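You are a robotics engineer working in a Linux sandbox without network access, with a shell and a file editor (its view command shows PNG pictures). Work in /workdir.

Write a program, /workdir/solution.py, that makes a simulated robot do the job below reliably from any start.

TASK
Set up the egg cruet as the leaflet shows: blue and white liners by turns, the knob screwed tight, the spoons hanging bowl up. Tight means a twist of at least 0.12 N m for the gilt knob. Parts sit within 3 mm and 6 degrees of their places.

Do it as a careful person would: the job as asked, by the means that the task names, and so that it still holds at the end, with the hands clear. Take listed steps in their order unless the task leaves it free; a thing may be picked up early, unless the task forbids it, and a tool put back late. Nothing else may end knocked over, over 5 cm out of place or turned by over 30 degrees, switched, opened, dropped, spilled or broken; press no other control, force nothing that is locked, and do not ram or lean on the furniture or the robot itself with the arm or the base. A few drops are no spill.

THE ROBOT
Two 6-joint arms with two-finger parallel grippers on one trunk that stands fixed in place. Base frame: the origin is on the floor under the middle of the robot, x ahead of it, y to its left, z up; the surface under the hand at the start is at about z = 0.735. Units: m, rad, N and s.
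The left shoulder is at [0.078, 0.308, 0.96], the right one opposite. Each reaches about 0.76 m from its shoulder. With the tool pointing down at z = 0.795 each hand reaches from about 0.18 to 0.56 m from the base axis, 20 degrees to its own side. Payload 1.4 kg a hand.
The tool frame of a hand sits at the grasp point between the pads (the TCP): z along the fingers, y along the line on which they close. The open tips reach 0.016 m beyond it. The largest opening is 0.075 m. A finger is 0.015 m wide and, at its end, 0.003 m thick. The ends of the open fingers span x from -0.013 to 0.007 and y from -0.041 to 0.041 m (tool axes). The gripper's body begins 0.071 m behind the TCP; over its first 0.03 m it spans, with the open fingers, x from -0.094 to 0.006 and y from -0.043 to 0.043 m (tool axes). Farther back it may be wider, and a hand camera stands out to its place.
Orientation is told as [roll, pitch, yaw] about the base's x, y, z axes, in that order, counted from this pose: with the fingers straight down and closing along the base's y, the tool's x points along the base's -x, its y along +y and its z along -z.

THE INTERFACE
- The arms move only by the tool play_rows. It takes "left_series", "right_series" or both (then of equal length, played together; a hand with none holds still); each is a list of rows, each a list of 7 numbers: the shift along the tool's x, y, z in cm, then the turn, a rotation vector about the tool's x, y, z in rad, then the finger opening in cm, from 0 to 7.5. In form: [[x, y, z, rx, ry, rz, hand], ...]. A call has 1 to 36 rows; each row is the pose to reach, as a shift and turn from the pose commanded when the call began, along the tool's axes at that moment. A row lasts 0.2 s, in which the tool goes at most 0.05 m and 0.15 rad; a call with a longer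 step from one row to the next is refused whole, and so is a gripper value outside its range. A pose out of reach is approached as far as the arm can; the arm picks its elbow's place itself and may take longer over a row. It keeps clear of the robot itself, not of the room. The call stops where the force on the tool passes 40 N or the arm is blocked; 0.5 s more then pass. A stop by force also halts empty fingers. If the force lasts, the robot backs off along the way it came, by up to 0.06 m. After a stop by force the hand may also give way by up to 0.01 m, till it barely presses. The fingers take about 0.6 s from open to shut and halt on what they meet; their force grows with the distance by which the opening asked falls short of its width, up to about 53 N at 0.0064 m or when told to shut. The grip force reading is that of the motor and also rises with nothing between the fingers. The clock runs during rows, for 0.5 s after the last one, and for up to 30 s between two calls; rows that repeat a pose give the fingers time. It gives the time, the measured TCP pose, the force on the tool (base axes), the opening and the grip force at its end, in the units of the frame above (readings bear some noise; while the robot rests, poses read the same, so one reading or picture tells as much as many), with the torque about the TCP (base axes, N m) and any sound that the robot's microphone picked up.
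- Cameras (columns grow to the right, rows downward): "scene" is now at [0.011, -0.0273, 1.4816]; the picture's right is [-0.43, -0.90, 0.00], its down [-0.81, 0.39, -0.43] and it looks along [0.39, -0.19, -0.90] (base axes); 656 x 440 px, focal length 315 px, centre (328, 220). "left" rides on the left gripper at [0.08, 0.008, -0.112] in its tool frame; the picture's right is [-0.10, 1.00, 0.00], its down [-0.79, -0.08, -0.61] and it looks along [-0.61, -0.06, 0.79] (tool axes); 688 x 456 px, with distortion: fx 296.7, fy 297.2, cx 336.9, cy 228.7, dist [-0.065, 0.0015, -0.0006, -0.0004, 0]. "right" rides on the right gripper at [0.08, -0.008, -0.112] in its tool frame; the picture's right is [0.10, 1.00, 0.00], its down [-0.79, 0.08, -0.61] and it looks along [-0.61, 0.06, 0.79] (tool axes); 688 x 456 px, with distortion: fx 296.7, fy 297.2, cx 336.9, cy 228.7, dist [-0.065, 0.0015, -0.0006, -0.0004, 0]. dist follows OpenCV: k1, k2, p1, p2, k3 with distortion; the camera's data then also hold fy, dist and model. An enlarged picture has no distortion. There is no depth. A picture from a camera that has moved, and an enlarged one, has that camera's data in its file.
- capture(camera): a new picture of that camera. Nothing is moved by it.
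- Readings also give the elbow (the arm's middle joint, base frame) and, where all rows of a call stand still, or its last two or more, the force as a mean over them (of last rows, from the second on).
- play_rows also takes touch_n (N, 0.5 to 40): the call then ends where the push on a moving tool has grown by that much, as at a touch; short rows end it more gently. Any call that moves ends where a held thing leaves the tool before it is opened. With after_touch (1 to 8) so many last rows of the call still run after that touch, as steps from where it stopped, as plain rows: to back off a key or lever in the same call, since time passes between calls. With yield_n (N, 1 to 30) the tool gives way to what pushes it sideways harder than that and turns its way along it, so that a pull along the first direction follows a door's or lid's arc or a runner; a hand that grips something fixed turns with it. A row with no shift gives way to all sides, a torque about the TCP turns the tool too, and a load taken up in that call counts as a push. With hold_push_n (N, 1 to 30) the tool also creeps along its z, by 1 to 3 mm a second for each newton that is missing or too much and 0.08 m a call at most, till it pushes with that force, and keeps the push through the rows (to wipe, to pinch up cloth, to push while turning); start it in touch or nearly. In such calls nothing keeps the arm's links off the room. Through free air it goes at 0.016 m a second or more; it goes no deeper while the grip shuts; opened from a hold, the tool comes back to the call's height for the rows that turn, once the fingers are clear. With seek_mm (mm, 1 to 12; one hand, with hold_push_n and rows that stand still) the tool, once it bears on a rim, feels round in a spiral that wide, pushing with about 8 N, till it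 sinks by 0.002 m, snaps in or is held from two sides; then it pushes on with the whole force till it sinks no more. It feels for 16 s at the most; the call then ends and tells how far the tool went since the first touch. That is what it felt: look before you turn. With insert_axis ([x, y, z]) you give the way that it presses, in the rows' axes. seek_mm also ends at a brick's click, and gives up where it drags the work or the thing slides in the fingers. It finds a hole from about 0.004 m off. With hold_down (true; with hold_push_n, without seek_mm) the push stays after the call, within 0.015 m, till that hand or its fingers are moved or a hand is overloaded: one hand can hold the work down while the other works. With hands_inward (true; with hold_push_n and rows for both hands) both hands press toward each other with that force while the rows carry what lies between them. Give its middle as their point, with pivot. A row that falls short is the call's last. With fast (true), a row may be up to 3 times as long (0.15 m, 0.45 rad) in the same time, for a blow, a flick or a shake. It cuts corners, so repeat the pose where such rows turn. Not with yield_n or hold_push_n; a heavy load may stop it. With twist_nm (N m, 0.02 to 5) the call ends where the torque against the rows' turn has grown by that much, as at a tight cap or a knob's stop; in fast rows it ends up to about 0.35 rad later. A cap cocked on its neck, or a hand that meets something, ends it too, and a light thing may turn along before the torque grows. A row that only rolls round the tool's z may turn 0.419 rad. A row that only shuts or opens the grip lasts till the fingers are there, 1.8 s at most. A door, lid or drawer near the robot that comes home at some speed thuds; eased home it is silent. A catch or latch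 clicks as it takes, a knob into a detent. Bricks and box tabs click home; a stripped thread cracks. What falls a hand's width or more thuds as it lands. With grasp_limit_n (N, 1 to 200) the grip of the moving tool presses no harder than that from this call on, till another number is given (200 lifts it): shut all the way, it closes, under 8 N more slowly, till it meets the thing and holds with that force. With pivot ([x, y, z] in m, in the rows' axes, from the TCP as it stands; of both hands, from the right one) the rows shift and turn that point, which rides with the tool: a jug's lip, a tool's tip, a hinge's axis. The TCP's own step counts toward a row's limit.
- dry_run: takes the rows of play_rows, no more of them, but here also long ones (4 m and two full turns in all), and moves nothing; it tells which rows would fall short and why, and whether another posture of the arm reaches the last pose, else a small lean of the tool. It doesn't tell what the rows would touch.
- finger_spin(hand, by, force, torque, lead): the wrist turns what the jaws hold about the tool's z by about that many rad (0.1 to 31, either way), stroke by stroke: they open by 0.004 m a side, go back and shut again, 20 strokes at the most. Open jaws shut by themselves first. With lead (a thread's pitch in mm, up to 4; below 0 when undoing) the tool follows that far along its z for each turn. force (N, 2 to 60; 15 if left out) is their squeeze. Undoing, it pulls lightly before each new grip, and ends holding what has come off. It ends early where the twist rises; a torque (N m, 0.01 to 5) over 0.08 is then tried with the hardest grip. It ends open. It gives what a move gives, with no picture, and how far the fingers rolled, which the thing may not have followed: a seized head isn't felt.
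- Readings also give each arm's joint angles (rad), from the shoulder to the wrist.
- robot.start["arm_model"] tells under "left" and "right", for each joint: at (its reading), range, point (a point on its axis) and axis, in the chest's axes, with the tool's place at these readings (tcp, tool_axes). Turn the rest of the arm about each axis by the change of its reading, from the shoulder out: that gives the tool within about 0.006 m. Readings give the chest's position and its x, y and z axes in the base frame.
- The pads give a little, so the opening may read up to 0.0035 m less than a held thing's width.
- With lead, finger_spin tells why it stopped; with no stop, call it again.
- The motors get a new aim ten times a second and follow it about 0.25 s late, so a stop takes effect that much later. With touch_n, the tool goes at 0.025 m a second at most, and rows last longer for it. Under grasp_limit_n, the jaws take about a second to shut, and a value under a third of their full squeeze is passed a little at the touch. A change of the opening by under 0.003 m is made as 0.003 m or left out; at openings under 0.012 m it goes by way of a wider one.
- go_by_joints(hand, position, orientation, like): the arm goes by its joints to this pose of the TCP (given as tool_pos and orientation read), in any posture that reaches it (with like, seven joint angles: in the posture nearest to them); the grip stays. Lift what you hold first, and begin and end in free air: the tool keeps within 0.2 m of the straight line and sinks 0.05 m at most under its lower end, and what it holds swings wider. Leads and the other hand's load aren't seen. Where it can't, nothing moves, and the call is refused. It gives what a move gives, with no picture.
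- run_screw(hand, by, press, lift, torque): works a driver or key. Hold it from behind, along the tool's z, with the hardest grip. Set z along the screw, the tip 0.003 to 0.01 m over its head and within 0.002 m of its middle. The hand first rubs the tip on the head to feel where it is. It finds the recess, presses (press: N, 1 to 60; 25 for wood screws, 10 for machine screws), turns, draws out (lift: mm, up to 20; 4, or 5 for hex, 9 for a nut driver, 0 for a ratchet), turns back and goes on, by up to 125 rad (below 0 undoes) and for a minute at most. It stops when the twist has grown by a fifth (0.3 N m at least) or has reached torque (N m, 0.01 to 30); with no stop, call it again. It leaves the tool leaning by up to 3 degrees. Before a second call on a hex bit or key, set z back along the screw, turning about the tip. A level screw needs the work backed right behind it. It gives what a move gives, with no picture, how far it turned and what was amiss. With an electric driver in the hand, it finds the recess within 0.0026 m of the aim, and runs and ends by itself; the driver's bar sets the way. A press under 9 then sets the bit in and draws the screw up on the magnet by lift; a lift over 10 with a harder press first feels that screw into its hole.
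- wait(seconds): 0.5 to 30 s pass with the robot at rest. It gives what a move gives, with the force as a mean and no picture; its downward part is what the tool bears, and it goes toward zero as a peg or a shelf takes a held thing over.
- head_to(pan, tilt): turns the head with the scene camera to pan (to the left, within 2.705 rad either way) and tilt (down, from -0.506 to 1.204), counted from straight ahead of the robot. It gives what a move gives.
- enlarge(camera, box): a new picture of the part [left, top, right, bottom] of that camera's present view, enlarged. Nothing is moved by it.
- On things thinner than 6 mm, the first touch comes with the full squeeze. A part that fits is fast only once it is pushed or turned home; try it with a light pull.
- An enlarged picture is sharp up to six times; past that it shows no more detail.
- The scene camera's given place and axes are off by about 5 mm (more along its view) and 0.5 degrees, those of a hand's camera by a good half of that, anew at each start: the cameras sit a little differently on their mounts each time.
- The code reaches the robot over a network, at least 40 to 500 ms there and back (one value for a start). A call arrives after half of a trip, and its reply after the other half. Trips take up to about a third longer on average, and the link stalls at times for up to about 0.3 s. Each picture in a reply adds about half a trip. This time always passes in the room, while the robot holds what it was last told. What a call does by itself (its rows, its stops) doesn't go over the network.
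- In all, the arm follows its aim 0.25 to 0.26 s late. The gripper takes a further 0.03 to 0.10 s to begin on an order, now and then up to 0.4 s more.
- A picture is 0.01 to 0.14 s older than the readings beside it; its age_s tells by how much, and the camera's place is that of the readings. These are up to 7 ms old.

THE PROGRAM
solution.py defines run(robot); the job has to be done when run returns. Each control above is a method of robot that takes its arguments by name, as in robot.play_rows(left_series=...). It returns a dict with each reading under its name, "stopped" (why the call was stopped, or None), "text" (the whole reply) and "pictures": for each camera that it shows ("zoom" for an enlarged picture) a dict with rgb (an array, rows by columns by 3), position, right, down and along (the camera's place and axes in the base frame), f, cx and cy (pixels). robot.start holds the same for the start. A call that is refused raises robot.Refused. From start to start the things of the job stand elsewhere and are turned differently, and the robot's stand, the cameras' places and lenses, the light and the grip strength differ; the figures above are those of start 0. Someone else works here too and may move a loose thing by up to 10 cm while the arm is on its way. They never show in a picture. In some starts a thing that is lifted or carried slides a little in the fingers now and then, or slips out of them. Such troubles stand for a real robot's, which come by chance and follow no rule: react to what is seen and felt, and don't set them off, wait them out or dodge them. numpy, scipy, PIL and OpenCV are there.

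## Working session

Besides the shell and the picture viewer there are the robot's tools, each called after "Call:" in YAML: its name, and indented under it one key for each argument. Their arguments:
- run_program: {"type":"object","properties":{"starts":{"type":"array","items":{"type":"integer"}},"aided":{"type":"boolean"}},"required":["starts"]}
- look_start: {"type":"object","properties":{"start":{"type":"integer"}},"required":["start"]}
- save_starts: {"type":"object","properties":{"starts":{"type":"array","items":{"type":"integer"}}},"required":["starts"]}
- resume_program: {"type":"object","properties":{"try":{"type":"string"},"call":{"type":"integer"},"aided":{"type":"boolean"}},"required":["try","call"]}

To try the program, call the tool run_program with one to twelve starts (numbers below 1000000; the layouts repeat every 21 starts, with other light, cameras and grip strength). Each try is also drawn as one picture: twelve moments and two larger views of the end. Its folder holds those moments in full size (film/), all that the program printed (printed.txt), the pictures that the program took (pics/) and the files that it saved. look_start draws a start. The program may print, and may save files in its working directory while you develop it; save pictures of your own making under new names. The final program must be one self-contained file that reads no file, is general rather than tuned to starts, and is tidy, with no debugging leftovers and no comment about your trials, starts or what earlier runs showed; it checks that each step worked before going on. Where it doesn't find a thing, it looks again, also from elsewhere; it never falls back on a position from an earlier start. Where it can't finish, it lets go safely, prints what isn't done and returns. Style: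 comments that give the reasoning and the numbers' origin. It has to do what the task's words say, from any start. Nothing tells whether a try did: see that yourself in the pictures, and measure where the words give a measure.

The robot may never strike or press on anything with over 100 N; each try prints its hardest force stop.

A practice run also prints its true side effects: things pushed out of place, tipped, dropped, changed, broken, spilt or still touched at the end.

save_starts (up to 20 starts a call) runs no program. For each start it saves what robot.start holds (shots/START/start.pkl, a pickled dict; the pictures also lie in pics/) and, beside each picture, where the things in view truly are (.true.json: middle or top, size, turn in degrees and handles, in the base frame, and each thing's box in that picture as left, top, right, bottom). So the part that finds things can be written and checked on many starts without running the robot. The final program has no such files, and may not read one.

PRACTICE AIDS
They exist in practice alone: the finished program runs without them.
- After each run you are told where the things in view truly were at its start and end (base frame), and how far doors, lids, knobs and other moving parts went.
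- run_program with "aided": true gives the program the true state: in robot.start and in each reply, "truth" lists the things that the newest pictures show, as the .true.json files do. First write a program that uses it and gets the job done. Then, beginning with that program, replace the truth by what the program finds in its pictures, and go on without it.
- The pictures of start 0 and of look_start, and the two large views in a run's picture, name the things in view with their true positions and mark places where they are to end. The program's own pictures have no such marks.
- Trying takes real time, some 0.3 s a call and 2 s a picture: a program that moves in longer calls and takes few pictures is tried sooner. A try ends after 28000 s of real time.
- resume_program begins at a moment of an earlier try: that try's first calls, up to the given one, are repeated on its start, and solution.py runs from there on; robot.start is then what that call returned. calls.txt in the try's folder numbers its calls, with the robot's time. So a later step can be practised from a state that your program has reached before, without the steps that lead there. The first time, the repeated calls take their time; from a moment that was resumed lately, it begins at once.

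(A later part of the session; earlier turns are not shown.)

```bash
cd /workdir; cat src/d_survey.py
```

```text
# ---------------------------------------------------------------- what stands where

class Thing:
    """host: the stand or the rack, if the thing is on it and moves with it; seat: its seat there."""

    def __init__(self, shape, T, host=None, seat=None):
        self.shape, self.pose, self.host, self.seat = shape, T, host, seat
        self.doubtful = self.inspected = False  # must a hand look at it from several sides, or has it?

    @property
    def middle(self):
        return carry(self.pose, self.shape.middle)


def solids(things, *without):
    return [piece for thing in things if thing not in without
            for piece in thing.shape.at(thing.pose)]


LYING = 85 * DEG  # the tilt of a part on its side: all are wider toward the top than at the foot


def resting(shape, tilt, heading):
    """The shape on the level z = 0 with its middle over the origin, its top tipped to heading."""
    R = turn(heading * UP) @ turn([0, tilt, 0])
    cloud = shape.cloud @ R.T
    return pose(-np.r_[cloud[:, :2].mean(0), cloud[:, 2].min()], R)


@cache
def ways_to_rest(shape, fallen):
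    """Poses to search for: upright or leaning (one side of the foot on the 8 mm step of the mat),
    or else fallen over."""
    headings = np.arange(16) * np.pi / 8
    if shape is RING:
        return [resting(shape, np.pi * fallen, yaw) for yaw in np.arange(6) * 10 * DEG]
    if shape is SPOON:
        return [resting(shape, LYING, a) for a in np.arange(48) * np.pi / 24 if fallen]
    lying = [resting(shape, LYING, a) for a in headings]
    if shape is KNOB:  # it hardly stands by itself; it lies on its side or on its dome
        lying += [resting(shape, 160 * DEG, a) for a in headings[::2]]
        return [] if fallen else [resting(shape, 0, 0)] + lying
    if fallen:
        return lying + [resting(shape, np.pi, 0)]
    return [resting(shape, 0, 0)] + [resting(shape, 16 * DEG, a) for a in headings[::4]]


def has_colour(view, shape, T, others=()):
    """Edges alone cannot tell the two kinds of liner apart, nor a thing from a stray pattern."""
    points = carry(T, (BOWL_POINTS if shape is SPOON else shape.cloud)[::5])
    points = points[~view.covered(points, others)]
    if not len(points):
        return False
    r, g, b, gilt = view.colours(view.pixels(points)[None])[0].T
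    if shape in (KNOB, SPOON):  # gilt comes out at 0.06 to 0.11, and all else under 0.03
        return np.percentile(gilt, 35) > 0.04
    blue = np.median((b - (r + g) / 2) / (r + g + b + 45))
    return blue > 0.13 if shape is BLUE_LINER else blue < 0.1


def likely_places(view, shape, fallen, count, middle, half, may_be):
    """Up to `count` places within `half` of `middle` where the shape may be, best first. The area is
    cut into fields, since a thing shows other edges when it is seen from another side."""
    stride, half = 4 * MM, np.divide(half, [2, 4])
    shifts = lattice(stride, *(half + stride), 0)
    places, scores = [], []
    for field, T in product(half * list(product((-1, 1), (-3, -1, 1, 3))), ways_to_rest(shape, fallen)):
        T = shifted(T, middle + np.r_[field, 0])
        row = view.scan(shape, T, shifts, stride)
        for k in peaks_of(shifts, row, 10, 0.02):
            if may_be(shifted(T, shifts[k])):
                places.append(np.r_[(carry(T, shape.middle) + shifts[k])[:2], middle[2]])
                scores.append(row[k])
    return [places[k] for k in peaks_of(np.array(places), scores, count, 0.02)]


def locate_resting(view, shape, fallen, place, others, tries=4):
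    ways = [shifted(T, place) for T in ways_to_rest(shape, fallen)]
    lean = 0.05 if shape is KNOB else 0.15  # an outline without rims tells too little of it
    spread = doubt([0.01, 0.01, 0.004], [lean, lean, 0.15])  # 4 mm: on the mat or beside it
    return locate_part(view, shape, ways, (0.008, 0.008, 0), spread, others, tries)


def is_real(view, shape, T, others):
    """A stray pattern may match an outline. A part also has its colour, is largely in sight, and, unless
    gilt gives it away, has a clarity over 0.4, where patterns on cloth and wood stay under 0.25."""
    return (has_colour(view, shape, T) and view.covered(carry(T, shape.cloud[::20]), others).mean() < 0.6
            and (shape in (KNOB, SPOON) or view.clarity(shape, T, others) > 0.33))


def every_way(shape, point, tilts):
    """The shape with its middle at the point and its axis in all directions with these tilts (degrees)."""
    step = tilts[1] - tilts[0]
    return [pose(point, turn(heading * UP) @ turn([0, tilt * DEG, 0])) @ pose(-shape.middle) for tilt in tilts
            for heading in np.linspace(-np.pi, np.pi, 2 + int(360 / step * np.sin(tilt * DEG)))[1:]]


def rough_poses(sights, shape, point, is_free):
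    """Pairs of a merit and a pose for a part within 3 cm of the point, however it may be turned. The views
    may disagree by a stride. Of the knob the round head is found first, and then where its stem points."""
    if shape is KNOB:
        head = locate_from(sights, KNOB_HEAD, [pose(point - KNOB_HEAD.middle)], [0.03] * 3, doubt(0.01, 0.01))
        sights, head = tied(sights, KNOB_HEAD, head.pose, [5 * MM] * 3)
        for T in every_way(KNOB_HEAD, carry(head, KNOB_HEAD.middle), range(0, 181, 15)):
            yield sum(view.gilt_cover(carry(T, KNOB.cloud)) for view, _ in sights), T
        return
    stride = 3 * MM
    shifts = lattice(stride, *[11.5 * stride] * 3)
    free = is_free(shape, point + shifts)
    for T in every_way(shape, point, range(63, 118, 6) if shape is SPOON else range(0, 181, 15)):
        scores = [view.scan(shape, T, shifts, stride).reshape(23, 23, 23) for view, _ in sights]
        merits = free * sum(maximum_filter(score, 3) + 0.3 * score for score in scores).ravel()
        yield merits.max(), shifted(T, shifts[np.argmax(merits)])


def rolled(sights, T):
    """The spoon at T, rolled about its stem till its bowl lies on the most gilt."""
    return max(T @ spun(np.arange(36) * 10 * DEG),
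               key=lambda option: sum(view.gilt_cover(carry(option, BOWL_POINTS)) for view, _ in sights))


def locate_all_round(sights, shape, point, is_free):
    """Matches for a loose part near the point, in pictures from all round it. One picture would not tell
    toward from away."""
    for _, T in sorted(rough_poses(sights, shape, point, is_free), key=lambda pair: pair[0])[-5:]:
        for reach in (4 * MM, 2 * MM):
            agreeing, T = tied(sights, shape, T, [5 * MM] * 3)
            match = fit(agreeing, shape, T, reach, T, doubt(3 * MM, 0.1))
            T = rolled(agreeing, match.pose) if shape is SPOON else match.pose
        real = np.mean([is_real(view, shape, T, others) for view, others in agreeing]) >= 0.5
        if real and match.score > LIKELY and is_free(shape, carry(T, shape.middle)):
            yield match._replace(pose=T)


def locate_on_post(view, T, others):
    """The knob's head, which is on the post's axis, but the lower the farther it is screwed in."""
    return locate(view, KNOB_HEAD, [T], (0, 0, 0.008), doubt([0.5 * MM, 0.5 * MM, 6 * MM], 0.015), others)


def locate_seated_ring(view, T, spoons, others):
    """The disc tells where the ring is. Its turn shows only in the small holes, of which few may be in
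    sight, and in the spoons that hang in the rest; so these are searched for by themselves."""
    hiding, shifts = others + solids(spoons), lattice(0.4 * MM, 0.5 * MM, 0.5 * MM, 0)
    handles = Shape("spoons", [(HANDLE, inv(T) @ spoon.pose) for spoon in spoons])
    bowls = [piece for piece in solids(spoons) if piece[0] is BOWL]
    T = locate(view, RING_DISC, [T], [2 * MM] * 3, doubt(1 * MM, [0.01, 0.01, 0.001]), hiding).pose

    def score(option):
        holes = view.scan(RING_HOLES, option, shifts, 0.4 * MM, hiding + [(DISC, T)]).max()
        if not spoons:
            return holes
        return holes + view.scan(handles, option, shifts, 1.5 * MM, others + bowls + [(DISC, T)]).max()

    T = max(T @ spun(np.arange(-12, 12.1, 0.5) * DEG), key=score)
    return fit([(view, hiding)], RING, T, 0.8 * MM, T, doubt(1 * MM, [0.005, 0.005, 0.03]))


def locate_seated(view, shape, T, others):
    """Where a part is that should sit at T. One picture tells little of its distance, so the seat is
    believed unless another pose matches clearly better. A spoon can't be caught askew: it hangs in its
    hole, turned in any way, or it has fallen."""
    if shape is SPOON:
        give = doubt(0.5 * MM, [0.03, 0.03, 0.2], lever=-mouth(shape))
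        match = locate(view, shape, T @ spun(np.arange(24) * 15 * DEG), (1.5 * MM, 1.5 * MM, 0), give, others)
        return match._replace(score=match.score * has_colour(view, shape, match.pose))
    if shape is KNOB:
        shape, margin, firm = KNOB_HEAD, 0.25, locate_on_post(view, T, others)
    else:
        give = doubt([0.5 * MM, 0.5 * MM, 0.7 * MM], [0.02, 0.02, 0.1])
        margin, firm = 0.12, fit([(view, others)], shape, T, 2 * MM, T, give)
    leans = [nudged(T, np.r_[0, 0, 0, polar(12 * DEG, k * 60 * DEG)]) for k in range(6)]
    askew = locate(view, shape, leans + [T], (0.008, 0.008, 0.012), doubt(3 * MM, 0.1), others)
    return askew if askew.score > firm.score + margin else firm


def mouth(shape):
    """The point of a part that bears on its seat: a spoon's collar, or else the foot."""
    return 72 * MM * UP * (shape is SPOON)


def sits_on(shape, seat, T):
    """Is a part at T on a seat that would have it at `seat`? One that has caught on something is 6 mm
    or more too high, or leans by 8 degrees or more; the limits lie between that and the pictures'
    own error. The knob sinks by 6 mm more as it is screwed in."""
    off = carry(inv(seat) @ T, mouth(shape)) - mouth(shape)
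    lowest = -10 * MM if shape is KNOB else -3.5 * MM
    return flat(off) < 3.5 * MM and lowest < off[2] < 3.5 * MM and tilt_of(inv(seat) @ T) < 7 * DEG


TABLE_HALF = np.array([0.3, 0.5])  # the kit's spread round the stand, and 10 cm for what is moved
SURE = 0.5  # the least score of a true match where the place is unknown
LIKELY = 0.35  # and where the thing is expected


def least_score(shape):
    """For a part that has passed is_real. Gilt has a soft outline, but its colour is good proof."""
    return LIKELY if shape in (KNOB, SPOON) else 0.45


Survey = namedtuple("Survey", "table cruet things")  # two views, and the things that were in them


class Scene:
    """What the head's camera sees while both arms are out of its way. The world's frame is the
    base frame, set right by the few mm and tenths of a degree that make the stand level."""

    def __init__(self, robot):
        self.robot, self.correction = robot, np.eye(4)
        self.things = [Thing(DECK, np.eye(4))]
        self.mirages = []  # what the head took for parts, but a hand did not find
        self.stand = self.rack = self.lens = None
        self.last = None  # the last survey in which no part was lost
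        self.traces = []  # points where lost parts may have come to rest, the likeliest first
        self.play = 0.0  # how far the ring is turned on its post, where it has a few degrees of play
        self.in_hand = []  # the shapes being held
        self.middle = np.array([0.42, 0, 0.735 - TABLE + MAT])  # of the mat, once the stand is found

    def face(self, pan):
        self.robot.head_to(pan=pan, tilt=1.05)  # from the deck's edge to beyond the arms' reach
        self.lens = self.robot.capture(camera="scene")["pictures"]["scene"]
        return self.view(self.lens)

    def view(self, picture):
        return View(picture, camera_of(picture) @ self.correction)

    def enlarged(self, points):
        seen = carry(inv(camera_of(self.lens) @ self.correction), points)
        return enlargement(self.robot, "scene", self.lens, seen[:, :2] / seen[:, 2:])

    def close_view(self, points):
        return self.view(self.enlarged(points))

    def table_view(self):
        corners = self.middle + np.array(box((-0.25, 0.35), (-0.2, 0.2), (0,)))
        return self.view(mosaic([self.enlarged(corners + [0, y, 0]) for y in (-0.31, 0, 0.31)]))

    def find_fixtures(self):
        """The stand, the leaflet and the rack with its spoons."""
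        for pan in (0.0, 0.35, -0.35):
            view = self.face(pan)
            guesses = pose(self.middle - MAT * UP) @ spun(np.arange(-30, 30, 6) * DEG)
            loose = doubt(0.02, [0.02, 0.02, 0.1])
            rough = locate(view, STAND, guesses, (0.2, 0.36, 0), loose, tries=5).pose
            ray = unit(rough[:3, 3] - view.camera[:3, 3])  # the small picture tells distance to 2 cm only
            guesses = [pose(rough[:3, 3] + far * MM * ray, turn(yaw * DEG * UP))
                       for far, yaw in product(range(-24, 25, 6), range(-30, 30, 3))]
            closer = self.close_view(around(rough, 0.12))
            stand = locate(closer, STAND, guesses, (0.006, 0.006, 0), loose, tries=6)
            if stand.score > 0.6:
                break
        else:
            raise Trouble("the stand is nowhere to be seen")
        level = pose(stand.pose[:3, 3], turn(wrap(yaw_of(stand.pose), 60 * DEG) * UP))
        askew = pose(stand.pose[:3, 3], turn(yaw_of(stand.pose) * UP)) @ inv(stand.pose)
        self.correction = inv(view.camera) @ askew @ view.camera
        self.stand, self.middle = Thing(STAND, level), level[:3, 3] + MAT * UP
        leaflet = locate(self.view(self.lens), LEAFLET,
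                         pose(level[:3, 3] + [0.35, 0, TABLE]) @ spun(np.arange(-24, 25, 3) * DEG),
                         (0.12, 0.3, 0), doubt([0.02, 0.02, 0.003], [0.01, 0.05, 0.1]))
        self.things += [self.stand] + [Thing(LEAFLET, leaflet.pose)] * (leaflet.score > SURE)
        rack = locate(self.table_view(), FULL_RACK,
                      pose(self.middle + [0.08, 0, 0]) @ spun(np.arange(-15, 16, 2.5) * DEG),
                      (0.16, 0.36, 0), doubt([0.02, 0.02, 0.001], [0.003, 0.003, 0.1]), tries=5)
        if rack.score < SURE:
            raise Trouble("the rack with the spoons is nowhere to be seen")
        self.rack = Thing(RACK, rack.pose)
        self.things += [self.rack] + [Thing(SPOON, rack.pose @ slot, self.rack) for slot in SLOT_PLACES]

    # ------------------------------------------------------------ the state of the job

    def loose(self, *shapes):
        return [thing for thing in self.things if thing.shape in shapes and not thing.seat]

    def seated(self, shape):
        return [thing for thing in self.things if thing.shape is shape and thing.seat]

    def open_seats(self, seats):
        return [seat for seat in seats if not any(thing.seat is seat for thing in self.things)]

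    def missing(self):
        return KIT - Counter(thing.shape for thing in self.things) - Counter(self.in_hand)

    def pose_on(self, seat):
        return self.stand.pose @ spun(self.play * (seat.shape in (RING, SPOON)))[0] @ seat.place

    def turn_left(self, spoon):
        """By how much a hanging spoon has to be turned for its hollow to face outward."""
        return yaw_of(inv(spoon.pose) @ self.stand.pose @ spoon.seat.place)

    def askew(self):
        return [spoon for spoon in self.seated(SPOON) if not spoon.inspected]

    def turn_ring(self, T):
        """Notes the turn of a ring that is seen at T; the spoons go with it."""
        play = wrap(yaw_of(inv(self.stand.pose) @ T), 60 * DEG)
        motion, self.play = self.stand.pose @ spun(play - self.play)[0] @ inv(self.stand.pose), play
        for thing in self.seated(RING) + self.seated(SPOON):
            thing.pose = motion @ thing.pose

    def whole(self, host):
        """The host and what is on it as one shape, and the solids of all else."""
        own = [thing for thing in self.things if host in (thing, thing.host)]
        pieces = [(solid, inv(host.pose) @ T) for solid, T in solids(own)]
        return Shape(host.shape.name, pieces), solids(self.things, *own)

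    def enter(self, seat, T):
        """Notes a part that is seen at T, on or by its seat. Tells whether it sits."""
        thing = Thing(seat.shape, T)
        if sits_on(seat.shape, self.pose_on(seat), T):
            if seat.shape is RING:
                self.turn_ring(T)
            thing = Thing(seat.shape, aligned(self.pose_on(seat), T), self.stand, seat)
            if seat.shape is KNOB:
                thing.pose[2, 3] = T[2, 3]
        thing.doubtful = tilt_of(T) > 20 * DEG
        self.things.append(thing)
        return thing.seat is seat

    # ------------------------------------------------------------ looking over the table

    def survey(self):
        """Checks that each thing is still where it was, and searches for the parts that aren't."""
        table, cruet = self.table_view(), self.close_view(around(self.stand.pose, 0.12))
        self.track(self.rack, table, table)
        if self.track(self.stand, cruet, table):
            cruet = self.close_view(around(self.stand.pose, 0.12))
        if self.last:
            self.check(table, cruet)
            self.search_seats(cruet)
            self.search_rack()
        rounds = 1 if self.last else 2  # later on, traces show a faint part sooner than a second round
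        self.search(table, self.close_view, self.middle + [0.05, 0, -3 * MM], TABLE_HALF, rounds)
        if self.last and self.missing():
            self.traces = self.trace(table)
        else:
            self.last, self.traces, self.mirages = Survey(table, cruet, list(self.things)), [], []

    def check(self, table, cruet):
        """Forgets the parts whose outline has faded since the last survey. Of the seated ones only liners
        and empty cups can be knocked off; the rest hang deep in their seats."""
        liners = self.seated(BLUE_LINER) + self.seated(WHITE_LINER)
        cups = [cup for cup in self.seated(CUP)
                if all(flat(cup.middle - liner.middle) > 0.02 for liner in liners)]
        spread = doubt(1 * MM, 0.03)
        for thing in self.loose(*KIT) + liners + cups:
            now, then = (cruet, self.last.cruet) if thing.seat else (table, self.last.table)
            shape, T, others = thing.shape, thing.pose, solids(self.things, thing)
            if thing in self.last.things and now.has_changed(then, shape, T):
                new, old = (locate(view, shape, [T], (3 * MM, 3 * MM, 0), spread, others) for view in (now, then))
                same = fit([(now, others)], shape, old.pose, 0.8 * MM, T, spread)  # a search may take a wrong rim
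                if max(new.score, same.score) < 0.7 * old.score:
                    self.things.remove(thing)

    def trace(self, table):
        """A lost part lies where new edges have come into the picture, unless a known part has come there;
        or else it has never left its place."""
        cell, level = 1.5 * MM, self.middle + 0.025 * UP
        xs, ys = np.meshgrid(np.arange(-0.2, 0.35, cell), np.arange(-0.55, 0.55, cell))
        grid = level + np.dstack([xs, ys, 0 * xs])
        colours = table.colours(table.pixels(grid))[..., :3]
        contrast = cv2.morphologyEx(colours, cv2.MORPH_GRADIENT, np.ones((3, 3))).max(2)
        contrast /= colours.mean(2) + 20
        news = np.float32(table.differs(self.last.table, grid) * np.clip(2 * contrast - 0.4, 0, 1))
        for thing in self.things:
            if thing not in self.last.things:
                outline = table.on_level(table.pixels(carry(thing.pose, thing.shape.cloud)), level[2])
                news[cKDTree(outline).query(grid, distance_upper_bound=4 * MM)[0] < 1] = 0
        merits, points = cv2.GaussianBlur(news, (0, 0), 0.015 / cell).ravel(), grid.reshape(-1, 3)
        unmoved = [thing.middle for thing in self.last.things
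                   if thing not in self.things and thing.shape in self.missing()
                   and not table.has_changed(self.last.table, thing.shape, thing.pose)]
        return unmoved + list(points[peaks_of(points, merits - 0.04, 4, 0.05)])

    def track(self, host, view, table):
        """Follows the stand or the rack if it has been pushed. Tells whether it went far."""
        shape, others = self.whole(host)
        level = doubt([0.01, 0.01, 0.3 * MM], [0.002, 0.002, 0.1])
        match = locate(view, shape, host.pose @ spun(np.arange(-9, 10, 3) * DEG), (0.006, 0.006, 0),
                       level, others)
        if match.score < SURE:
            match = max(match, locate(table, shape, host.pose @ spun(np.arange(-27, 28, 3) * DEG),
                                      (0.12, 0.12, 0), level, tries=5), key=lambda m: m.score)
        if match.score < LIKELY:
            return False
        way = flat(match.pose[:3, 3] - host.pose[:3, 3])
        if way > 1.5 * MM or abs(yaw_of(inv(host.pose) @ match.pose)) > 1.5 * DEG:
            motion = match.pose @ inv(host.pose)
            for thing in self.things:
                if host in (thing, thing.host):
                    thing.pose = motion @ thing.pose
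        return way > 0.02

    def search(self, view, closer, middle, half, rounds, others=()):
        """Searches the table round `middle` for the missing parts, in up to three rounds: for plain ones,
        then among many more places for faint or half hidden ones, then for fallen ones where the head does
        not see. `closer` takes a closer look at each likely place. The best matches that don't overlap are
        kept."""

        def may_be(T):
            point = carry(T, shape.middle)
            if not (is_free(shape, point) and flat(point - self.middle) > PLATE.radius):
                return False
            return has_colour(view, shape, T) and (
                not fallen or self.last.table.covered(carry(T, shape.cloud[::40]), hiding).mean() > 0.3)

        for fallen, spare, margin in ((False, 3, 0.2), (False, 14, 0.0), (True, 3, 0.0))[:rounds]:
            hiding, is_free = solids(self.things) + list(others), self.free_test(self.mirages)
            leads, found = [], []
            for shape, count in self.missing().items():
                for place in likely_places(view, shape, fallen, count + spare, middle, half, may_be):
                    rough = locate_resting(view, shape, fallen, place, hiding, tries=2)
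                    if rough.score > 0.3 and is_free(shape, carry(rough.pose, shape.middle)):
                        leads.append((place, shape))
            while leads:
                centre = leads[0][0]
                near = closer(around(pose(centre), 0.07))
                for place, shape in [lead for lead in leads if flat(lead[0] - centre) <= 0.02]:
                    match = locate_resting(near, shape, fallen, place, hiding)
                    if match.score > least_score(shape) + margin and is_real(near, shape, match.pose, hiding):
                        found.append((match.score, Thing(shape, match.pose)))
                leads = [lead for lead in leads if flat(lead[0] - centre) > 0.02]
            for _, thing in sorted(found, key=lambda pair: -pair[0]):
                if thing.shape in self.missing() and self.free_test()(thing.shape, thing.middle):
                    odd = not margin or tilt_of(thing.pose) > 8 * DEG
                    thing.doubtful = thing.shape is KNOB or bool(self.last and odd)
                    self.things.append(thing)

    def search_seats(self, cruet):
        """A part that was lost at its seat may be on it after all."""
        for seat in self.open_seats(SEATS):
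            T = self.pose_on(seat)
            if seat.shape in self.missing() and cruet.has_changed(self.last.cruet, seat.shape, T):
                others = solids(self.things)
                match = locate_seated(cruet, seat.shape, T, others)
                if (match.score > least_score(seat.shape) and sits_on(seat.shape, T, match.pose)
                        and has_colour(cruet, seat.shape, match.pose, others)):
                    self.enter(seat, match.pose)

    def search_rack(self):
        """A spoon that was lost may have dropped back into the rack."""
        for T in self.rack.pose @ np.array(SLOT_PLACES):
            if SPOON in self.missing() and self.free_test()(SPOON, carry(T, SPOON.middle)):
                view = self.close_view(around(shifted(T, 0.05 * UP), 0.07))
                match = locate_seated(view, SPOON, T, solids(self.things))
                if match.score > LIKELY:
                    self.things.append(Thing(SPOON, aligned(T, match.pose), self.rack))

    def free_test(self, more=()):
        """Two things can't be in one place. Gives a test of whether a part may have its middle at a
        point; it may lie on the stand's plate, though."""
        clouds = [carry(thing.pose, thing.shape.cloud[::9]) for thing in (*self.things, *more)]
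        plate = self.things.index(self.stand)
        clouds[plate] = clouds[plate][clouds[plate][:, 2] > self.stand.pose[2, 3] + 3 * MM]
        tree = cKDTree(np.vstack(clouds))
        thin = {RING: 6 * MM, SPOON: 6 * MM}  # the others reach 16 mm or more round their middles
        return lambda shape, at: tree.query(at, distance_upper_bound=0.02)[0] > thin.get(shape, 16 * MM)

    def free_spots(self, count):
        """Places on the mat (0.28 x 0.72 m round the stand) that are far from all things."""
        spots = self.middle + lattice(0.02, 0.101, 0.321, 0)
        taken = np.vstack([carry(thing.pose, thing.shape.cloud[::9]) for thing in self.things])
        room = cKDTree(taken[:, :2]).query(spots[:, :2])[0]
        return spots[peaks_of(spots, np.minimum(room, 0.08) - 0.02 * flat(spots - self.middle),
                              count, 0.09)]


def around(T, radius):
    """Points that frame a picture of what stands at T."""
    return T[:3, 3] + polar(radius, np.arange(12) * 30 * DEG, 0.02)
```

```bash
cd /workdir; sed -n 1,290p src/g_job.py
```

```text
# ---------------------------------------------------------------- the job

def parking_pose(arm):
    """Beside its own shoulder, where the arm hides nothing of the table from the head."""
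    return pose([0.12, 0.53 * arm.way, 0.97], leaning(1.3 * arm.way, 0.1))


class Job:
    PATIENCE = 8  # troubles in a row after which the job is given up

    def __init__(self, robot):
        self.robot, self.scene = robot, Scene(robot)
        self.arms = [Arm(robot, side) for side in ("left", "right")]
        self.planner = Planner(self.scene, self.arms)
        self.troubles, self.tight = 0, False
        self.sought = Counter()  # the parts that the hands have looked for in vain
        self.strokes = Counter()
        self.searches_left = 4  # each takes minutes, and more of them would show nothing new

    # ------------------------------------------------------------ seeing from the hand
    # The hand's place is sure to a few mm only. So each picture is also searched for the stand or the
    # rack. That gives `drift`, which takes poses from the scene to where this hand sees them.

    def hiding(self, arm, drift, *without):
        return arm.solids + [(solid, drift @ T) for solid, T in solids(self.scene.things, *without)]

    def sight_host(self, arm, view, host, window, others=()):
        """The drift of the stand or the rack, with all that is on it."""
        shape, rest = self.scene.whole(host)
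        tilt = min(0.07, 4 * window)
        guesses = host.pose @ spun(np.arange(-int(tilt / 0.03), int(tilt / 0.03) + 1) * 0.03)
        match = locate(view, shape, guesses, (window, window, 0.6 * window), doubt(window / 2, tilt),
                       rest + arm.solids + list(others))
        if match.score < LIKELY:
            raise Trouble(f"the {arm.side} hand can't make out the {host.shape.name}")
        return match.pose @ inv(host.pose)

    def sight_loose(self, arm, thing):
        """Where a part seems to be from the hand that hovers over it. The head has placed it to a
        cm. A spoon is too thin to tell its distance, so its tip is placed by the rack."""
        shape = thing.shape
        view = arm.look(carry(thing.pose, shape.cloud[::20]), 0.05 if thing.host else 0.025)
        drift, window, spread = np.eye(4), (0.018, 0.018, 0.012), doubt(0.008, 0.04)
        if thing.host:
            drift = self.sight_host(arm, view, thing.host, 0.015)
            window, spread = [3 * MM] * 3, doubt(1 * MM, [0.03, 0.03, 0.15])
        elif thing.inspected:
            window, spread = (0.012, 0.012, 0.005), doubt(3 * MM, 0.04)
        match = locate_part(view, shape, [drift @ thing.pose], window, spread, self.hiding(arm, drift, thing))
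        if match.score < LIKELY:
            self.scene.things.remove(thing)
            raise Trouble(f"the {shape.name} is not where it was")
        return match.pose

    def sight_load(self, arm, own, side=None):
        """How the part sits in the fingers, by the hand's own sight and perhaps one from the side. The
        pads keep it centred, but it may slide along them or swing about their middle; a wide search
        has to match clearly better to be believed."""
        shape, T = arm.load.shape, arm.tool @ arm.load.pose
        axes, pad = arm.tool[:3, :3], carry(arm.tool, PAD)
        tight = doubt([1.5 * MM, 0.7 * MM, 1.5 * MM], [0.02, 0.05, 0.03], axes, T[:3, 3] - pad)
        loose = doubt([4 * MM, 1 * MM, 4 * MM], [0.03, 0.1, 0.05], axes, T[:3, 3] - pad)
        shifts = lattice(1.5 * MM, 2 * MM, 0, 2 * MM) @ axes.T  # mirror images may mislead a single fit
        firm = max((fit([own], shape, shifted(T, shift), 1.2 * MM, T, tight) for shift in shifts),
                   key=lambda match: match.score)
        swings = [swung(T, pad, a * DEG * axes[:, 1]) for a in range(-24, 25, 2 if shape is SPOON else 4)]
        slid = locate_part(own[0], shape, swings, [8 * MM] * 3, loose, own[1])
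        match = slid if slid.score > firm.score + 0.08 else firm
        if match.score < 0.25:
            raise Trouble(f"the {shape.name} can't be made out in the fingers")
        if side:
            both = fit_across(own, side, shape, match.pose, loose)
            match = both if both.score > 0.17 else match  # a finger may be in the way
        arm.load.pose = inv(arm.tool) @ match.pose

    def look_at_stand(self, arm, shape, T, others=()):
        """A picture of a part at T and of the stand round about it, and the stand's drift."""
        marks = carry(self.scene.stand.pose, polar(0.09, np.arange(12) * 30 * DEG))
        view = arm.look(np.vstack([marks[flat(marks - T[:3, 3]) < 0.11], carry(T, shape.cloud[::20])]), 0.015)
        return view, self.sight_host(arm, view, self.scene.stand, 0.008, shape.at(T) + list(others))

    def sight_ring(self, arm, drift, others):
        """The seated ring has a mm or so and some degrees of play. Gives its pose as the hand sees it."""
        ring, spoons = self.scene.seated(RING)[0], self.scene.seated(SPOON)
        view = arm.look(carry(drift @ ring.pose, RING.cloud[::20]), 0.005)
        hiding = self.hiding(arm, drift, ring, *spoons) + others
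        spoons = [Thing(SPOON, drift @ spoon.pose) for spoon in spoons]
        match = locate_seated_ring(view, drift @ ring.pose, spoons, hiding)
        if match.score < LIKELY:
            raise Trouble(f"the {arm.side} hand can't make out the ring")
        return match.pose

    def sight_seat(self, arm, helper, goal):
        """Looks at the held part and its seat together, and gives `goal` as this hand sees it. The
        helper's picture is tied to this hand's by the stand, and then by the ring's middle."""
        shape, T, side = arm.load.shape, arm.tool @ arm.load.pose, None
        view, drift = self.look_at_stand(arm, shape, T)
        by_ring = shape in (KNOB, SPOON)
        ring = self.sight_ring(arm, drift, shape.at(T)) if by_ring else None
        if helper:
            seen = self.look_at_stand(helper, shape, T, arm.solids)[1]
            tie = drift @ inv(seen)
            if by_ring:
                seen = tie @ self.sight_ring(helper, seen, shape.at(T) + arm.solids)
                tie = shifted(tie, (ring - seen)[:3, 3])
            closer = helper.look(carry(inv(tie) @ T, shape.cloud[::20]), 0.01)
            closer.camera = tie @ closer.camera
            side = closer, self.hiding(arm, drift) + helper.solids
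        self.sight_load(arm, (view, self.hiding(arm, drift)), side)
        goal = drift @ goal
        if shape is SPOON:
            self.scene.turn_ring(inv(drift) @ ring)
            holes = carry(ring, [place[:3, 3] + 5 * MM * UP for place in HOLE_PLACES])
            return shifted(goal, min(holes - carry(goal, mouth(shape)), key=flat))
        return goal

    # ------------------------------------------------------------ finding the hand by the stand

    def viewpoints(self, arm, middle, slants, distances):
        """Tool poses, clear of all things, from which the camera sees `middle` at these slants from
        the upright, between or beyond the fingertips."""
        poses, headings = [], np.arange(24) * 15 * DEG
        for heading, pitch, slant, far in product(headings, range(0, 51, 10), slants, distances):
            if 8 < slant - pitch < 38:
                R = leaning(heading, pitch * DEG)
                eye = middle + far * polar(-np.sin(slant * DEG), heading, np.cos(slant * DEG))
                poses.append(pose(eye - R @ arm.mount[:3, 3], R))
        poses = np.array(poses)
        q, reserve = arm.chain.inverse(poses)
        high = poses[:, 2, 3] > self.scene.middle[2] + 0.09
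        poses = poses[high & (reserve > 0.01) & (np.abs(q[:, 5]) < 2)]
        return poses[self.planner.terrain_for(arm).room(poses, hand_cloud(75)) > 0.027]

    def tour(self, arm, middle, count, by_posture=False):
        """Takes the hand to places of the camera, or to postures, as unlike as may be, and yields at each.
        The highest comes first, since the hand's place may still be unsure."""
        arm.opening, terrain = 0.075, self.planner.terrain_for(arm)
        poses = self.viewpoints(arm, middle, (35, 45, 55), (0.27, 0.31, 0.35))
        traits = unit((poses @ arm.mount)[:, :3, 3] - middle)
        if by_posture:
            traits = arm.chain.inverse(poses)[0] * [1, 1, 1, 1, 1, 0.4]
        merits = 100 + poses[:, 2, 3]
        while count and merits.any():
            best = np.argmax(merits)
            apart = np.linalg.norm(traits - traits[best], axis=1)
            if arm.can_travel(poses[best], terrain):
                arm.travel(poses[best], terrain)
                count, merits = count - 1, np.minimum(merits, apart)
                yield
            else:
                merits *= apart > 0.2

    def can_share(self, arm, helper, goal, depth):
        """Asks the robot whether the helper can go to its goal, and the arm then sink by `depth` beside
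        it with a cm to spare."""
        way = helper.sketch(goal, self.planner.terrain_for(helper))
        nearer = 0.01 * unit((goal - arm.tool)[:3, 3] * [1, 1, 0])
        heights = np.linspace(0.02, -depth, 6)
        work = arm.chain.inverse([shifted(arm.aimed, nearer + z * UP) for z in heights])[0]
        reply = self.robot.dry_run(**{arm.side + "_series": arm.rows([*[arm.aim] * len(way), *work]),
                                      helper.side + "_series": helper.rows([*way, *[way[-1]] * len(work)])})
        return "fall short" not in reply["text"]

    def call_helper(self, arm, depth):
        """Brings the other hand, on its own side of this one, to where its camera sees the held part
        across this hand's line of sight. Gives that arm, or None if there is no such place."""
        helper, T = self.arms[arm is self.arms[0]], arm.tool @ arm.load.pose
        helper.opening, middle = 0.075, carry(T, 0.5 * arm.load.shape.middle)
        poses = self.viewpoints(helper, middle, (50, 60, 70), (0.28, 0.31, 0.35, 0.39, 0.43, 0.48))
        wrist, elbow = carry(arm.tool, WRIST), np.array(arm.reply[arm.side + "_elbow"])
        limb = cKDTree(np.vstack([along(arm.tool[:3, 3], wrist, 0.02), along(wrist, elbow, 0.02)]))
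        wrists = (poses @ pose(WRIST))[:, :3, 3]
        gaps = limb.query(np.linspace(poses[:, :3, 3], wrists, 8))[0].min(0)
        sights = (poses @ helper.mount)[:, :3, 3] - middle
        across = np.abs(unit(sights) @ arm.tool[:3, 1])
        merit = across / np.linalg.norm(sights, axis=1) ** 0.5
        merit *= (across > 0.35) & ((wrists - wrist)[:, 1] * helper.way > 0.15) & (gaps > 0.135)
        while merit.any():
            best = np.argmax(merit)
            with suppress(Trouble):
                if self.can_share(arm, helper, poses[best], depth):
                    break
            merit *= gaps > gaps[best] + 0.01
        else:
            return None
        helper.travel(poses[best], self.planner.terrain_for(helper))
        return helper

    def calibrate(self, arm):
        """Looks at the stand from several sides. The same pictures show the fingertips, which tell
        where the camera sits on the hand."""
        stand, views = self.scene.stand, []
        marks = carry(stand.pose, polar(0.078, np.arange(3) * 120 * DEG, 0.02))
        for _ in self.tour(arm, stand.pose[:3, 3] + 0.02 * UP, 4, by_posture=True):
            tips = carry(arm.tool, box((-0.02, 0.01), (-0.045, 0.045), (0.016,)))
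            window = 0.02 if views else 0.04
            views.append(arm.look(np.vstack([around(stand.pose, 0.105), tips]), window))
            arm.calibrate(carry(self.sight_host(arm, views[-1], stand, window), marks), marks)
        if not views:
            raise Trouble(f"the {arm.side} hand can't get a view of the stand")
        for view in views:
            view.camera = arm.mount
        lines, shifts = finger_lines(arm.width), lattice(1.5 * MM, 9 * MM, 9 * MM, 10 * MM)
        scores = sum(view.scan(lines, np.eye(4), shifts, 1.5 * MM) for view in views)
        fingers = fit([(view, []) for view in views], lines, pose(shifts[np.argmax(scores)]),
                      2 * MM, np.eye(4), doubt(4 * MM, 0.002))
        arm.seen_tcp = carry(inv(arm.mount), fingers.pose[:3, 3])
        arm.calibrate()

    def inspect(self, shapes, point):
        """The head can't tell how the small knob rests, nor a fallen part. So a hand looks at the point
        from three sides, for any of the shapes."""
        arm, sights, is_free = self.arms[int(point[1] < 0)], [], self.scene.free_test()
        for _ in self.tour(arm, point, 3):
            view = arm.look([point], 0.095 if SPOON in shapes else 0.055)
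            sights.append((view, self.hiding(arm, np.eye(4))))
        found = [(match.score, Thing(shape, match.pose)) for shape in shapes if sights
                 for match in locate_all_round(sights, shape, point, is_free)]
        if not found:
            self.scene.mirages.append(Thing(shapes[0], pose(point - shapes[0].middle)))
            raise Trouble(f"no {shapes[0].name} is where one seemed to be")
        thing = max(found, key=lambda pair: pair[0])[1]
        thing.inspected = True
        self.scene.things.append(thing)

    def look_round(self):
        """Searches with the hands' cameras, from several sides, for what the head does not find."""
        self.searches_left -= 1
        for arm in self.arms if self.searches_left >= 0 else ():
            for middle in self.scene.middle + [[0.08, 0.27 * arm.way, 0], [0.05, 0, 0]]:
                for _ in self.tour(arm, middle, 3):
                    view = arm.look(around(pose(middle), 0.2))
                    self.scene.search(view, arm.look, middle, (0.2, 0.2), 3, arm.solids)
                    if not self.scene.missing():
                        self.sought = Counter()
                        return
            self.park(arm)
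        self.sought, self.scene.mirages = self.scene.missing(), []

    # ------------------------------------------------------------ taking and setting down

    def take(self, plan):
        """Hovers, looks, comes down, grips and lifts the part clear."""
        arm, thing, shape, handling = plan.arm, plan.thing, plan.thing.shape, HANDLING[plan.thing.shape]
        depth = self.planner.place_of(thing).entry
        arm.opening = max(handling.widths) + JAW_PLAY
        arm.travel(shifted(thing.pose @ plan.grip, HOVER * UP), self.planner.terrain())
        seen = self.sight_loose(arm, thing)
        grasp = aligned(seen, thing.pose) @ plan.grip
        arm.sink(shifted(grasp, 0.5 * HOVER * UP))
        if arm.lower(grasp) > 6 * MM:
            raise Trouble(f"the fingers met something on their way down to the {shape.name}")
        arm.jaws(0, grasp_limit_n=handling.squeeze)
        self.scene.things.remove(thing)
        if not any(0.5 * width < arm.width < width + 4 * MM for width in handling.widths):
            raise Trouble(f"the {shape.name} is not between the fingers")
        held = inv(arm.tool) @ seen
        if shape is SPOON and arm.width < 7 * MM:  # the bowl has turned into line with the pads
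            held = held @ spun(wrap(np.arctan2(held[1, 1], held[1, 0]), np.pi))[0]
        held[1, 3] -= carry(held @ plan.grip, PAD)[1]  # the jaws have centred it
        arm.load, arm.load_width = Thing(shape, held), arm.width
        arm.rise(max(depth + 0.02, HOVER), 0.005)

    def best_goal(self, arm, places):
        """The place and the part's pose there that suit the hand best as it now holds the part."""
        options = []
        for place in places:
            goals, terrain = place.pose @ TURNS, self.planner.terrain_at(place.pose)
            costs = pose_costs(arm, arm.width, goals @ inv(arm.load.pose), place.entry, terrain, 0)
            costs += HANDLING[arm.load.shape].setting[0]
            options += [(cost, place, goal) for cost, goal in zip(costs, goals) if np.isfinite(cost)]
        return min(options, key=lambda option: option[0])[1:] if options else (None, None)

    def line_up(self, arm, helper, place, goal, aside):
        """Brings the part to 4 mm over the seat's mouth, by two looks at both of them; `aside` shifts
        it along the line of sight. Gives the tool's pose with the part seated."""
        for gap in (10 * MM, 6 * MM):
            target = self.sight_seat(arm, helper, goal)
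            target = shifted(target, aside * unit((target - arm.tool @ arm.mount)[:3, 3] * [1, 1, 0]))
            tool = target @ inv(arm.load.pose)
            if np.linalg.norm(difference(tool, arm.tool)[3:]) > 12 * DEG:
                raise Trouble(f"the {arm.load.shape.name} has turned in the fingers")
            arm.sink(shifted(tool, (place.entry + gap) * UP), 0.003)
        for gap in (5 * MM, 4 * MM):  # the joints' friction leaves a miss that they can read
            if flat((arm.tool @ arm.load.pose - target)[:3, 3]) > 0.8 * MM:
                arm.sink(shifted(tool, (place.entry + gap) * UP), 0.003)
        return tool
```

```bash
cd /workdir; sed -n 291,560p src/g_job.py
```

```text
    def insert(self, arm, helper, place, goal, tool):
        """One try to bring the part home, and 1.5 mm beyond so that it bears. A spoon first goes in by
        10 mm only, and the cameras make sure that its stem is in the hole. At the end it is led to
        where the hole belongs, which draws the ring back if that has turned."""
        depth = min(place.entry, 20 * MM)
        if arm.load.shape is SPOON:
            if arm.lower(shifted(tool, (place.entry - 10 * MM) * UP)) > 6 * MM:
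                return False
            target = self.sight_seat(arm, helper, goal)
            if flat(carry(inv(arm.tool @ arm.load.pose) @ target, mouth(SPOON))) > 4 * MM:
                return False
            tool = target @ inv(arm.load.pose)
        home = arm.lower(shifted(tool, -1.5 * MM * UP)) - 1.5 * MM < max(0.5 * depth, 4 * MM)
        if home and arm.load.shape is SPOON and abs(self.scene.play) > 2 * DEG:
            back = self.scene.stand.pose @ place.seat.place - self.scene.pose_on(place.seat)
            arm.sink(shifted(tool, 1.3 * back[:3, 3]), 0.002)
        return home

    def seat(self, arm, places):
        """Sets the held part on one of the seats and sees that it sits. The knob and the spoons fit too
        closely for one camera. Any part that has missed its seat, or seems to have slid in the fingers,
        gets the second one too."""
        shape, (place, goal) = arm.load.shape, self.best_goal(arm, places)
        if place is None:
            raise Trouble(f"the {shape.name} is held so that it can't be brought to its place")
        above = shifted(goal, (place.entry + 0.018) * UP)
        arm.travel(above @ inv(arm.load.pose), self.planner.terrain())
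        # Pictures tell distance worst, so later tries go farther and nearer. A pitched hand gives way
        # forward when its load bears; what fits closely is aimed short, so that this slides it in.
        helper, asides = None, (np.array([0, 0, 1.7, -1.7]) - 1.2 * (shape in (KNOB, SPOON))) * MM
        for k, aside in enumerate(asides):
            if not helper and (k or shape in (KNOB, SPOON)):
                helper = self.call_helper(arm, place.entry + 0.02)
            held, tool = arm.load.pose, self.line_up(arm, helper, place, goal, aside)
            doubtful = not (k or helper) and np.linalg.norm(difference(arm.load.pose, held)[:3]) > 3.5 * MM
            if not doubtful and self.insert(arm, helper, place, goal, tool):
                break
            arm.rise((above - arm.tool @ arm.load.pose)[2, 3])
        else:
            raise Trouble(f"the {shape.name} does not go onto its seat")
        self.let_go(arm)
        view, drift = self.look_at_stand(arm, shape, goal)
        if shape is SPOON:
            self.scene.turn_ring(inv(drift) @ self.sight_ring(arm, drift, shape.at(drift @ goal)))
        match = locate_seated(view, shape, drift @ aligned(self.scene.pose_on(place.seat), goal),
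                              self.hiding(arm, drift))
        if match.score < 0.3 or not self.scene.enter(place.seat, inv(drift) @ match.pose):
            raise Trouble(f"the {shape.name} does not sit as it should")

    def put_down(self, arm, places=()):
        """Sets the held part on the mat, where the next survey finds it. If it can't be laid flat, it
        is set down as slanted as the hand allows."""
        place, goal = self.best_goal(arm, places)
        for tilt in (LYING, 70 * DEG, 50 * DEG, 30 * DEG):
            if place is None:
                place, goal = self.best_goal(arm, self.planner.spare_places(arm.load.shape, tilt))
        if place is None:
            raise Trouble(f"the {arm.load.shape.name} can't be put down anywhere")
        arm.travel(shifted(goal @ inv(arm.load.pose), 0.025 * UP), self.planner.terrain())
        with suppress(Trouble):  # if it can't be made out, the mat is still felt
            view = arm.look(carry(arm.tool @ arm.load.pose, arm.load.shape.cloud[::20]), 0.015)
            self.sight_load(arm, (view, arm.solids))
        arm.lower(shifted(goal @ inv(arm.load.pose), -3 * MM * UP))
        self.let_go(arm)

    def let_go(self, arm):
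        arm.load = None
        arm.jaws(max(arm.width + JAW_PLAY, arm.opening))
        arm.rise(HOVER)

    def move_a_part(self, seats):
        """A part that a trouble has left in a hand gets two more tries, and is then taken anew."""
        for arm in self.arms:
            if arm.load:
                seats = [seat for seat in seats if seat.shape is arm.load.shape]
                return self.seat(arm, self.planner.places(seats)) if self.troubles < 3 else self.put_down(arm)
        if self.scene.missing() - self.sought:  # a part that isn't seen may get knocked over
            for point in self.scene.traces:
                if all(flat(point - mirage.middle) > 0.02 for mirage in self.scene.mirages):
                    return self.inspect(list(self.scene.missing()), point)
            return self.look_round()
        for thing in self.scene.loose(*(seat.shape for seat in seats)):
            if thing.doubtful:
                self.scene.things.remove(thing)
                return self.inspect([thing.shape], thing.middle)
        plan = self.planner.next_move(seats, 0.3 * max(self.troubles - 1, 0))
        self.take(plan)
        (self.seat if plan.place.seat else self.put_down)(plan.arm, [plan.place])

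    # ------------------------------------------------------------ screwing

    def grip_knob(self, arm, knob, grip):
        """Looks how high the knob is now and takes hold of it, so lightly that the pads slip at little
        over 0.1 N m. Gives its pose as the hand sees it."""
        view, drift = self.look_at_stand(arm, KNOB, knob.pose)
        match = locate_on_post(view, drift @ knob.pose, self.hiding(arm, drift, knob))
        if match.score > LIKELY:
            knob.pose = shifted(knob.pose, (inv(drift) @ match.pose - knob.pose)[2, 3] * UP)
        if arm.lower(drift @ knob.pose @ grip) > 6 * MM:
            raise Trouble("the fingers met something on their way down to the knob")
        arm.jaws(0, grasp_limit_n=12)
        if arm.width < 0.7 * KNOB_WIDTH:
            self.scene.things.remove(knob)
            raise Trouble("the knob is not on the post")
        return drift @ knob.pose

    def draw_tight(self, arm, axis, grip):
        """Turns on in steps of 7 degrees; the grip limits the twist by slipping, and gets firmer only
        while that is too small. 0.12 N m are asked for. The joints' friction adds up to 0.07 to the
        reading and now and then more, so two readings in a row have to show enough."""
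        squeeze, enough = 22, 0
        for k in range(6):
            arm.jaws(0, grasp_limit_n=squeeze)
            arm.swing(axis, grip, -7 * DEG * (k + np.array([0.5, 1])))
            twist = self.robot.wait(seconds=1)[arm.side + "_torque"][2]
            enough = enough + 1 if twist > 0.19 else 0
            if enough == 2:
                return True
            squeeze += 5 * (0.08 < twist < 0.24)
        return False

    def tighten(self):
        """Runs the knob down its six turns (6 mm) of thread, stroke by stroke, and draws it tight where
        the twist rises. Higher up such a rise is the wrist's friction or a crossed thread."""
        knob = self.scene.seated(KNOB)[0]
        arm, grip, sweep = self.planner.stroke(knob, -150 * DEG)
        arm.opening = KNOB_WIDTH + JAW_PLAY
        arm.travel(shifted(knob.pose @ grip, HOVER * UP), self.planner.terrain())
        met, turned, depths = False, 0.0, []
        while turned < 9 * 2 * np.pi and not self.tight:
            axis = self.grip_knob(arm, knob, grip)
            depths.append((self.scene.pose_on(knob.seat) - knob.pose)[2, 3])
            if np.median(depths[-3:]) > 3 * MM and (met or turned > 7 * 2 * np.pi):
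                met, self.tight = False, self.draw_tight(arm, axis, grip)
            else:
                met = bool(arm.swing(axis, grip, np.linspace(0, sweep, 30), twist_nm=0.1))
            angle = wrap(yaw_of(inv(axis) @ arm.tool @ inv(grip)) + np.pi / 2) - np.pi / 2
            turned += max(-angle, 1.0)
            arm.jaws(KNOB_WIDTH + JAW_PLAY)
            if not self.tight:
                arm.swing(axis, grip, np.linspace(angle, 0, 30))
        arm.rise(HOVER)
        if not self.tight:
            raise Trouble("the knob does not get tight")

    # ------------------------------------------------------------ turning the spoons outward

    def sight_hanging(self, arm, spoon):
        """Notes how the spoon is turned, and gives its pose as the hand sees it."""
        view, drift = self.look_at_stand(arm, SPOON, spoon.pose)
        match = locate_seated(view, SPOON, drift @ spoon.pose, self.hiding(arm, drift, spoon))
        if match.score < 0.3:
            self.scene.things.remove(spoon)
            raise Trouble("the spoon does not hang where it did")
        spoon.pose = aligned(spoon.pose, inv(drift) @ match.pose)
        return aligned(pose(match.pose[:3, 3], drift[:3, :3]), match.pose)

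    def turn_spoon(self, spoon):
        """One stroke toward the leaflet's turn. The camera, which lies between the fingers' planes, sees
        the bowl edge on and so tells its turn best."""
        arm, grip, sweep = self.planner.stroke(spoon, self.scene.turn_left(spoon))
        arm.opening, planned = BOWL_DEPTH + JAW_PLAY, spoon.pose
        arm.travel(shifted(planned @ grip, HOVER * UP), self.planner.terrain())
        axis = self.sight_hanging(arm, spoon)
        if abs(yaw_of(inv(planned) @ spoon.pose)) > 20 * DEG:
            return
        angle = self.scene.turn_left(spoon)
        if abs(angle) > 0 * DEG:
            if arm.lower(axis @ grip) > 6 * MM:
                raise Trouble("the fingers met something on their way down to the spoon")
            arm.jaws(0, grasp_limit_n=12)
            angle = np.clip(wrap(angle - sweep), -STEP, STEP) + sweep
            arm.swing(axis, grip, np.linspace(0, angle, 30))
            spoon.pose = spoon.pose @ spun(angle)[0]
            self.let_go(arm)
            self.sight_hanging(arm, spoon)
        self.strokes[spoon] += 1
        spoon.inspected = abs(self.scene.turn_left(spoon)) < 4 * DEG or self.strokes[spoon] >= 3

    # ------------------------------------------------------------ the whole

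    def park(self, arm):
        """Gets the hand out of the head's sight. After a trouble it first comes straight up and clear."""
        if np.linalg.norm(difference(arm.aimed, parking_pose(arm))) < 0.15:
            return
        if self.troubles and arm.load:
            points = carry(arm.tool @ arm.load.pose, arm.load.shape.cloud)
            arm.rise(self.planner.terrain().depth(points) + 0.02)
        elif self.troubles:
            self.let_go(arm)
        arm.travel(parking_pose(arm), self.planner.terrain_for(arm))
        if not arm.load and np.abs(arm.q - arm.aim).max() > 0.03:  # three times what friction leaves:
            arm.aim, arm.lead = arm.q, 0.0  # the robot counts its rows from another pose than was thought

    def park_both(self):
        """The arm that came last leaves first; if it can't, the other one makes way."""
        earlier, later = sorted(self.arms, key=lambda arm: arm.came_at)
        with suppress(Trouble):
            self.park(later)
        self.park(earlier)
        self.park(later)

    def persist(self, action, done, limit=4 * len(SEATS)):
        """Repeats the action, each time after a fresh look over the table, until it is done."""
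        lost = False
        for _ in range(limit):
            try:
                if lost:
                    lost = False
                    self.look_round()
                self.park_both()
                if self.scene.rack:
                    self.scene.in_hand = [arm.load.shape for arm in self.arms if arm.load]
                    self.scene.survey()
                if done():
                    return
                action()
                self.troubles = 0
            except (Trouble, self.robot.Refused) as trouble:
                self.troubles, lost = self.troubles + 1, isinstance(trouble, NotFound)
                if self.troubles >= self.PATIENCE:
                    raise
                print(f"Trying again: {trouble}.")
        raise Trouble("it does not get any further")

    def work(self):
        """One move of the leaflet's first step that isn't done, which may be one that has come undone."""
        for seats in STEPS:
            if self.scene.open_seats(seats):
                return self.move_a_part(self.scene.open_seats(seats))
            if seats[0].shape is KNOB and not self.tight:
                return self.tighten()
        self.turn_spoon(self.scene.askew()[0])

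    def prepare(self):
        self.persist(self.scene.find_fixtures, lambda: self.scene.rack)
        for arm in self.arms:
            self.persist(lambda: self.calibrate(arm), lambda: arm.seen_tcp is not None)

    def give_up(self, reason):
        """Puts down what is held, clears the hands away and tells what is left to do."""
        for arm in self.arms:
            with suppress(Trouble, self.robot.Refused):
                if arm.load:
                    self.put_down(arm)
            with suppress(Trouble, self.robot.Refused):
                self.park(arm)
        left = Counter(seat.shape.name for seat in self.scene.open_seats(SEATS))
        print(f"Not finished: {reason}.")
        print("Not in place:", ", ".join(f"{count} x {name}" for name, count in left.items()) or "nothing")
        if not self.tight:
            print("The knob is not screwed tight.")

    def run(self):
        try:
            self.prepare()
            self.persist(self.work,
                         lambda: self.tight and not self.scene.open_seats(SEATS) + self.scene.askew())
        except (Trouble, self.robot.Refused) as trouble:
            self.give_up(trouble)
        else:
            print("The cruet is set up.")


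def run(robot):
    Job(robot).run()
```

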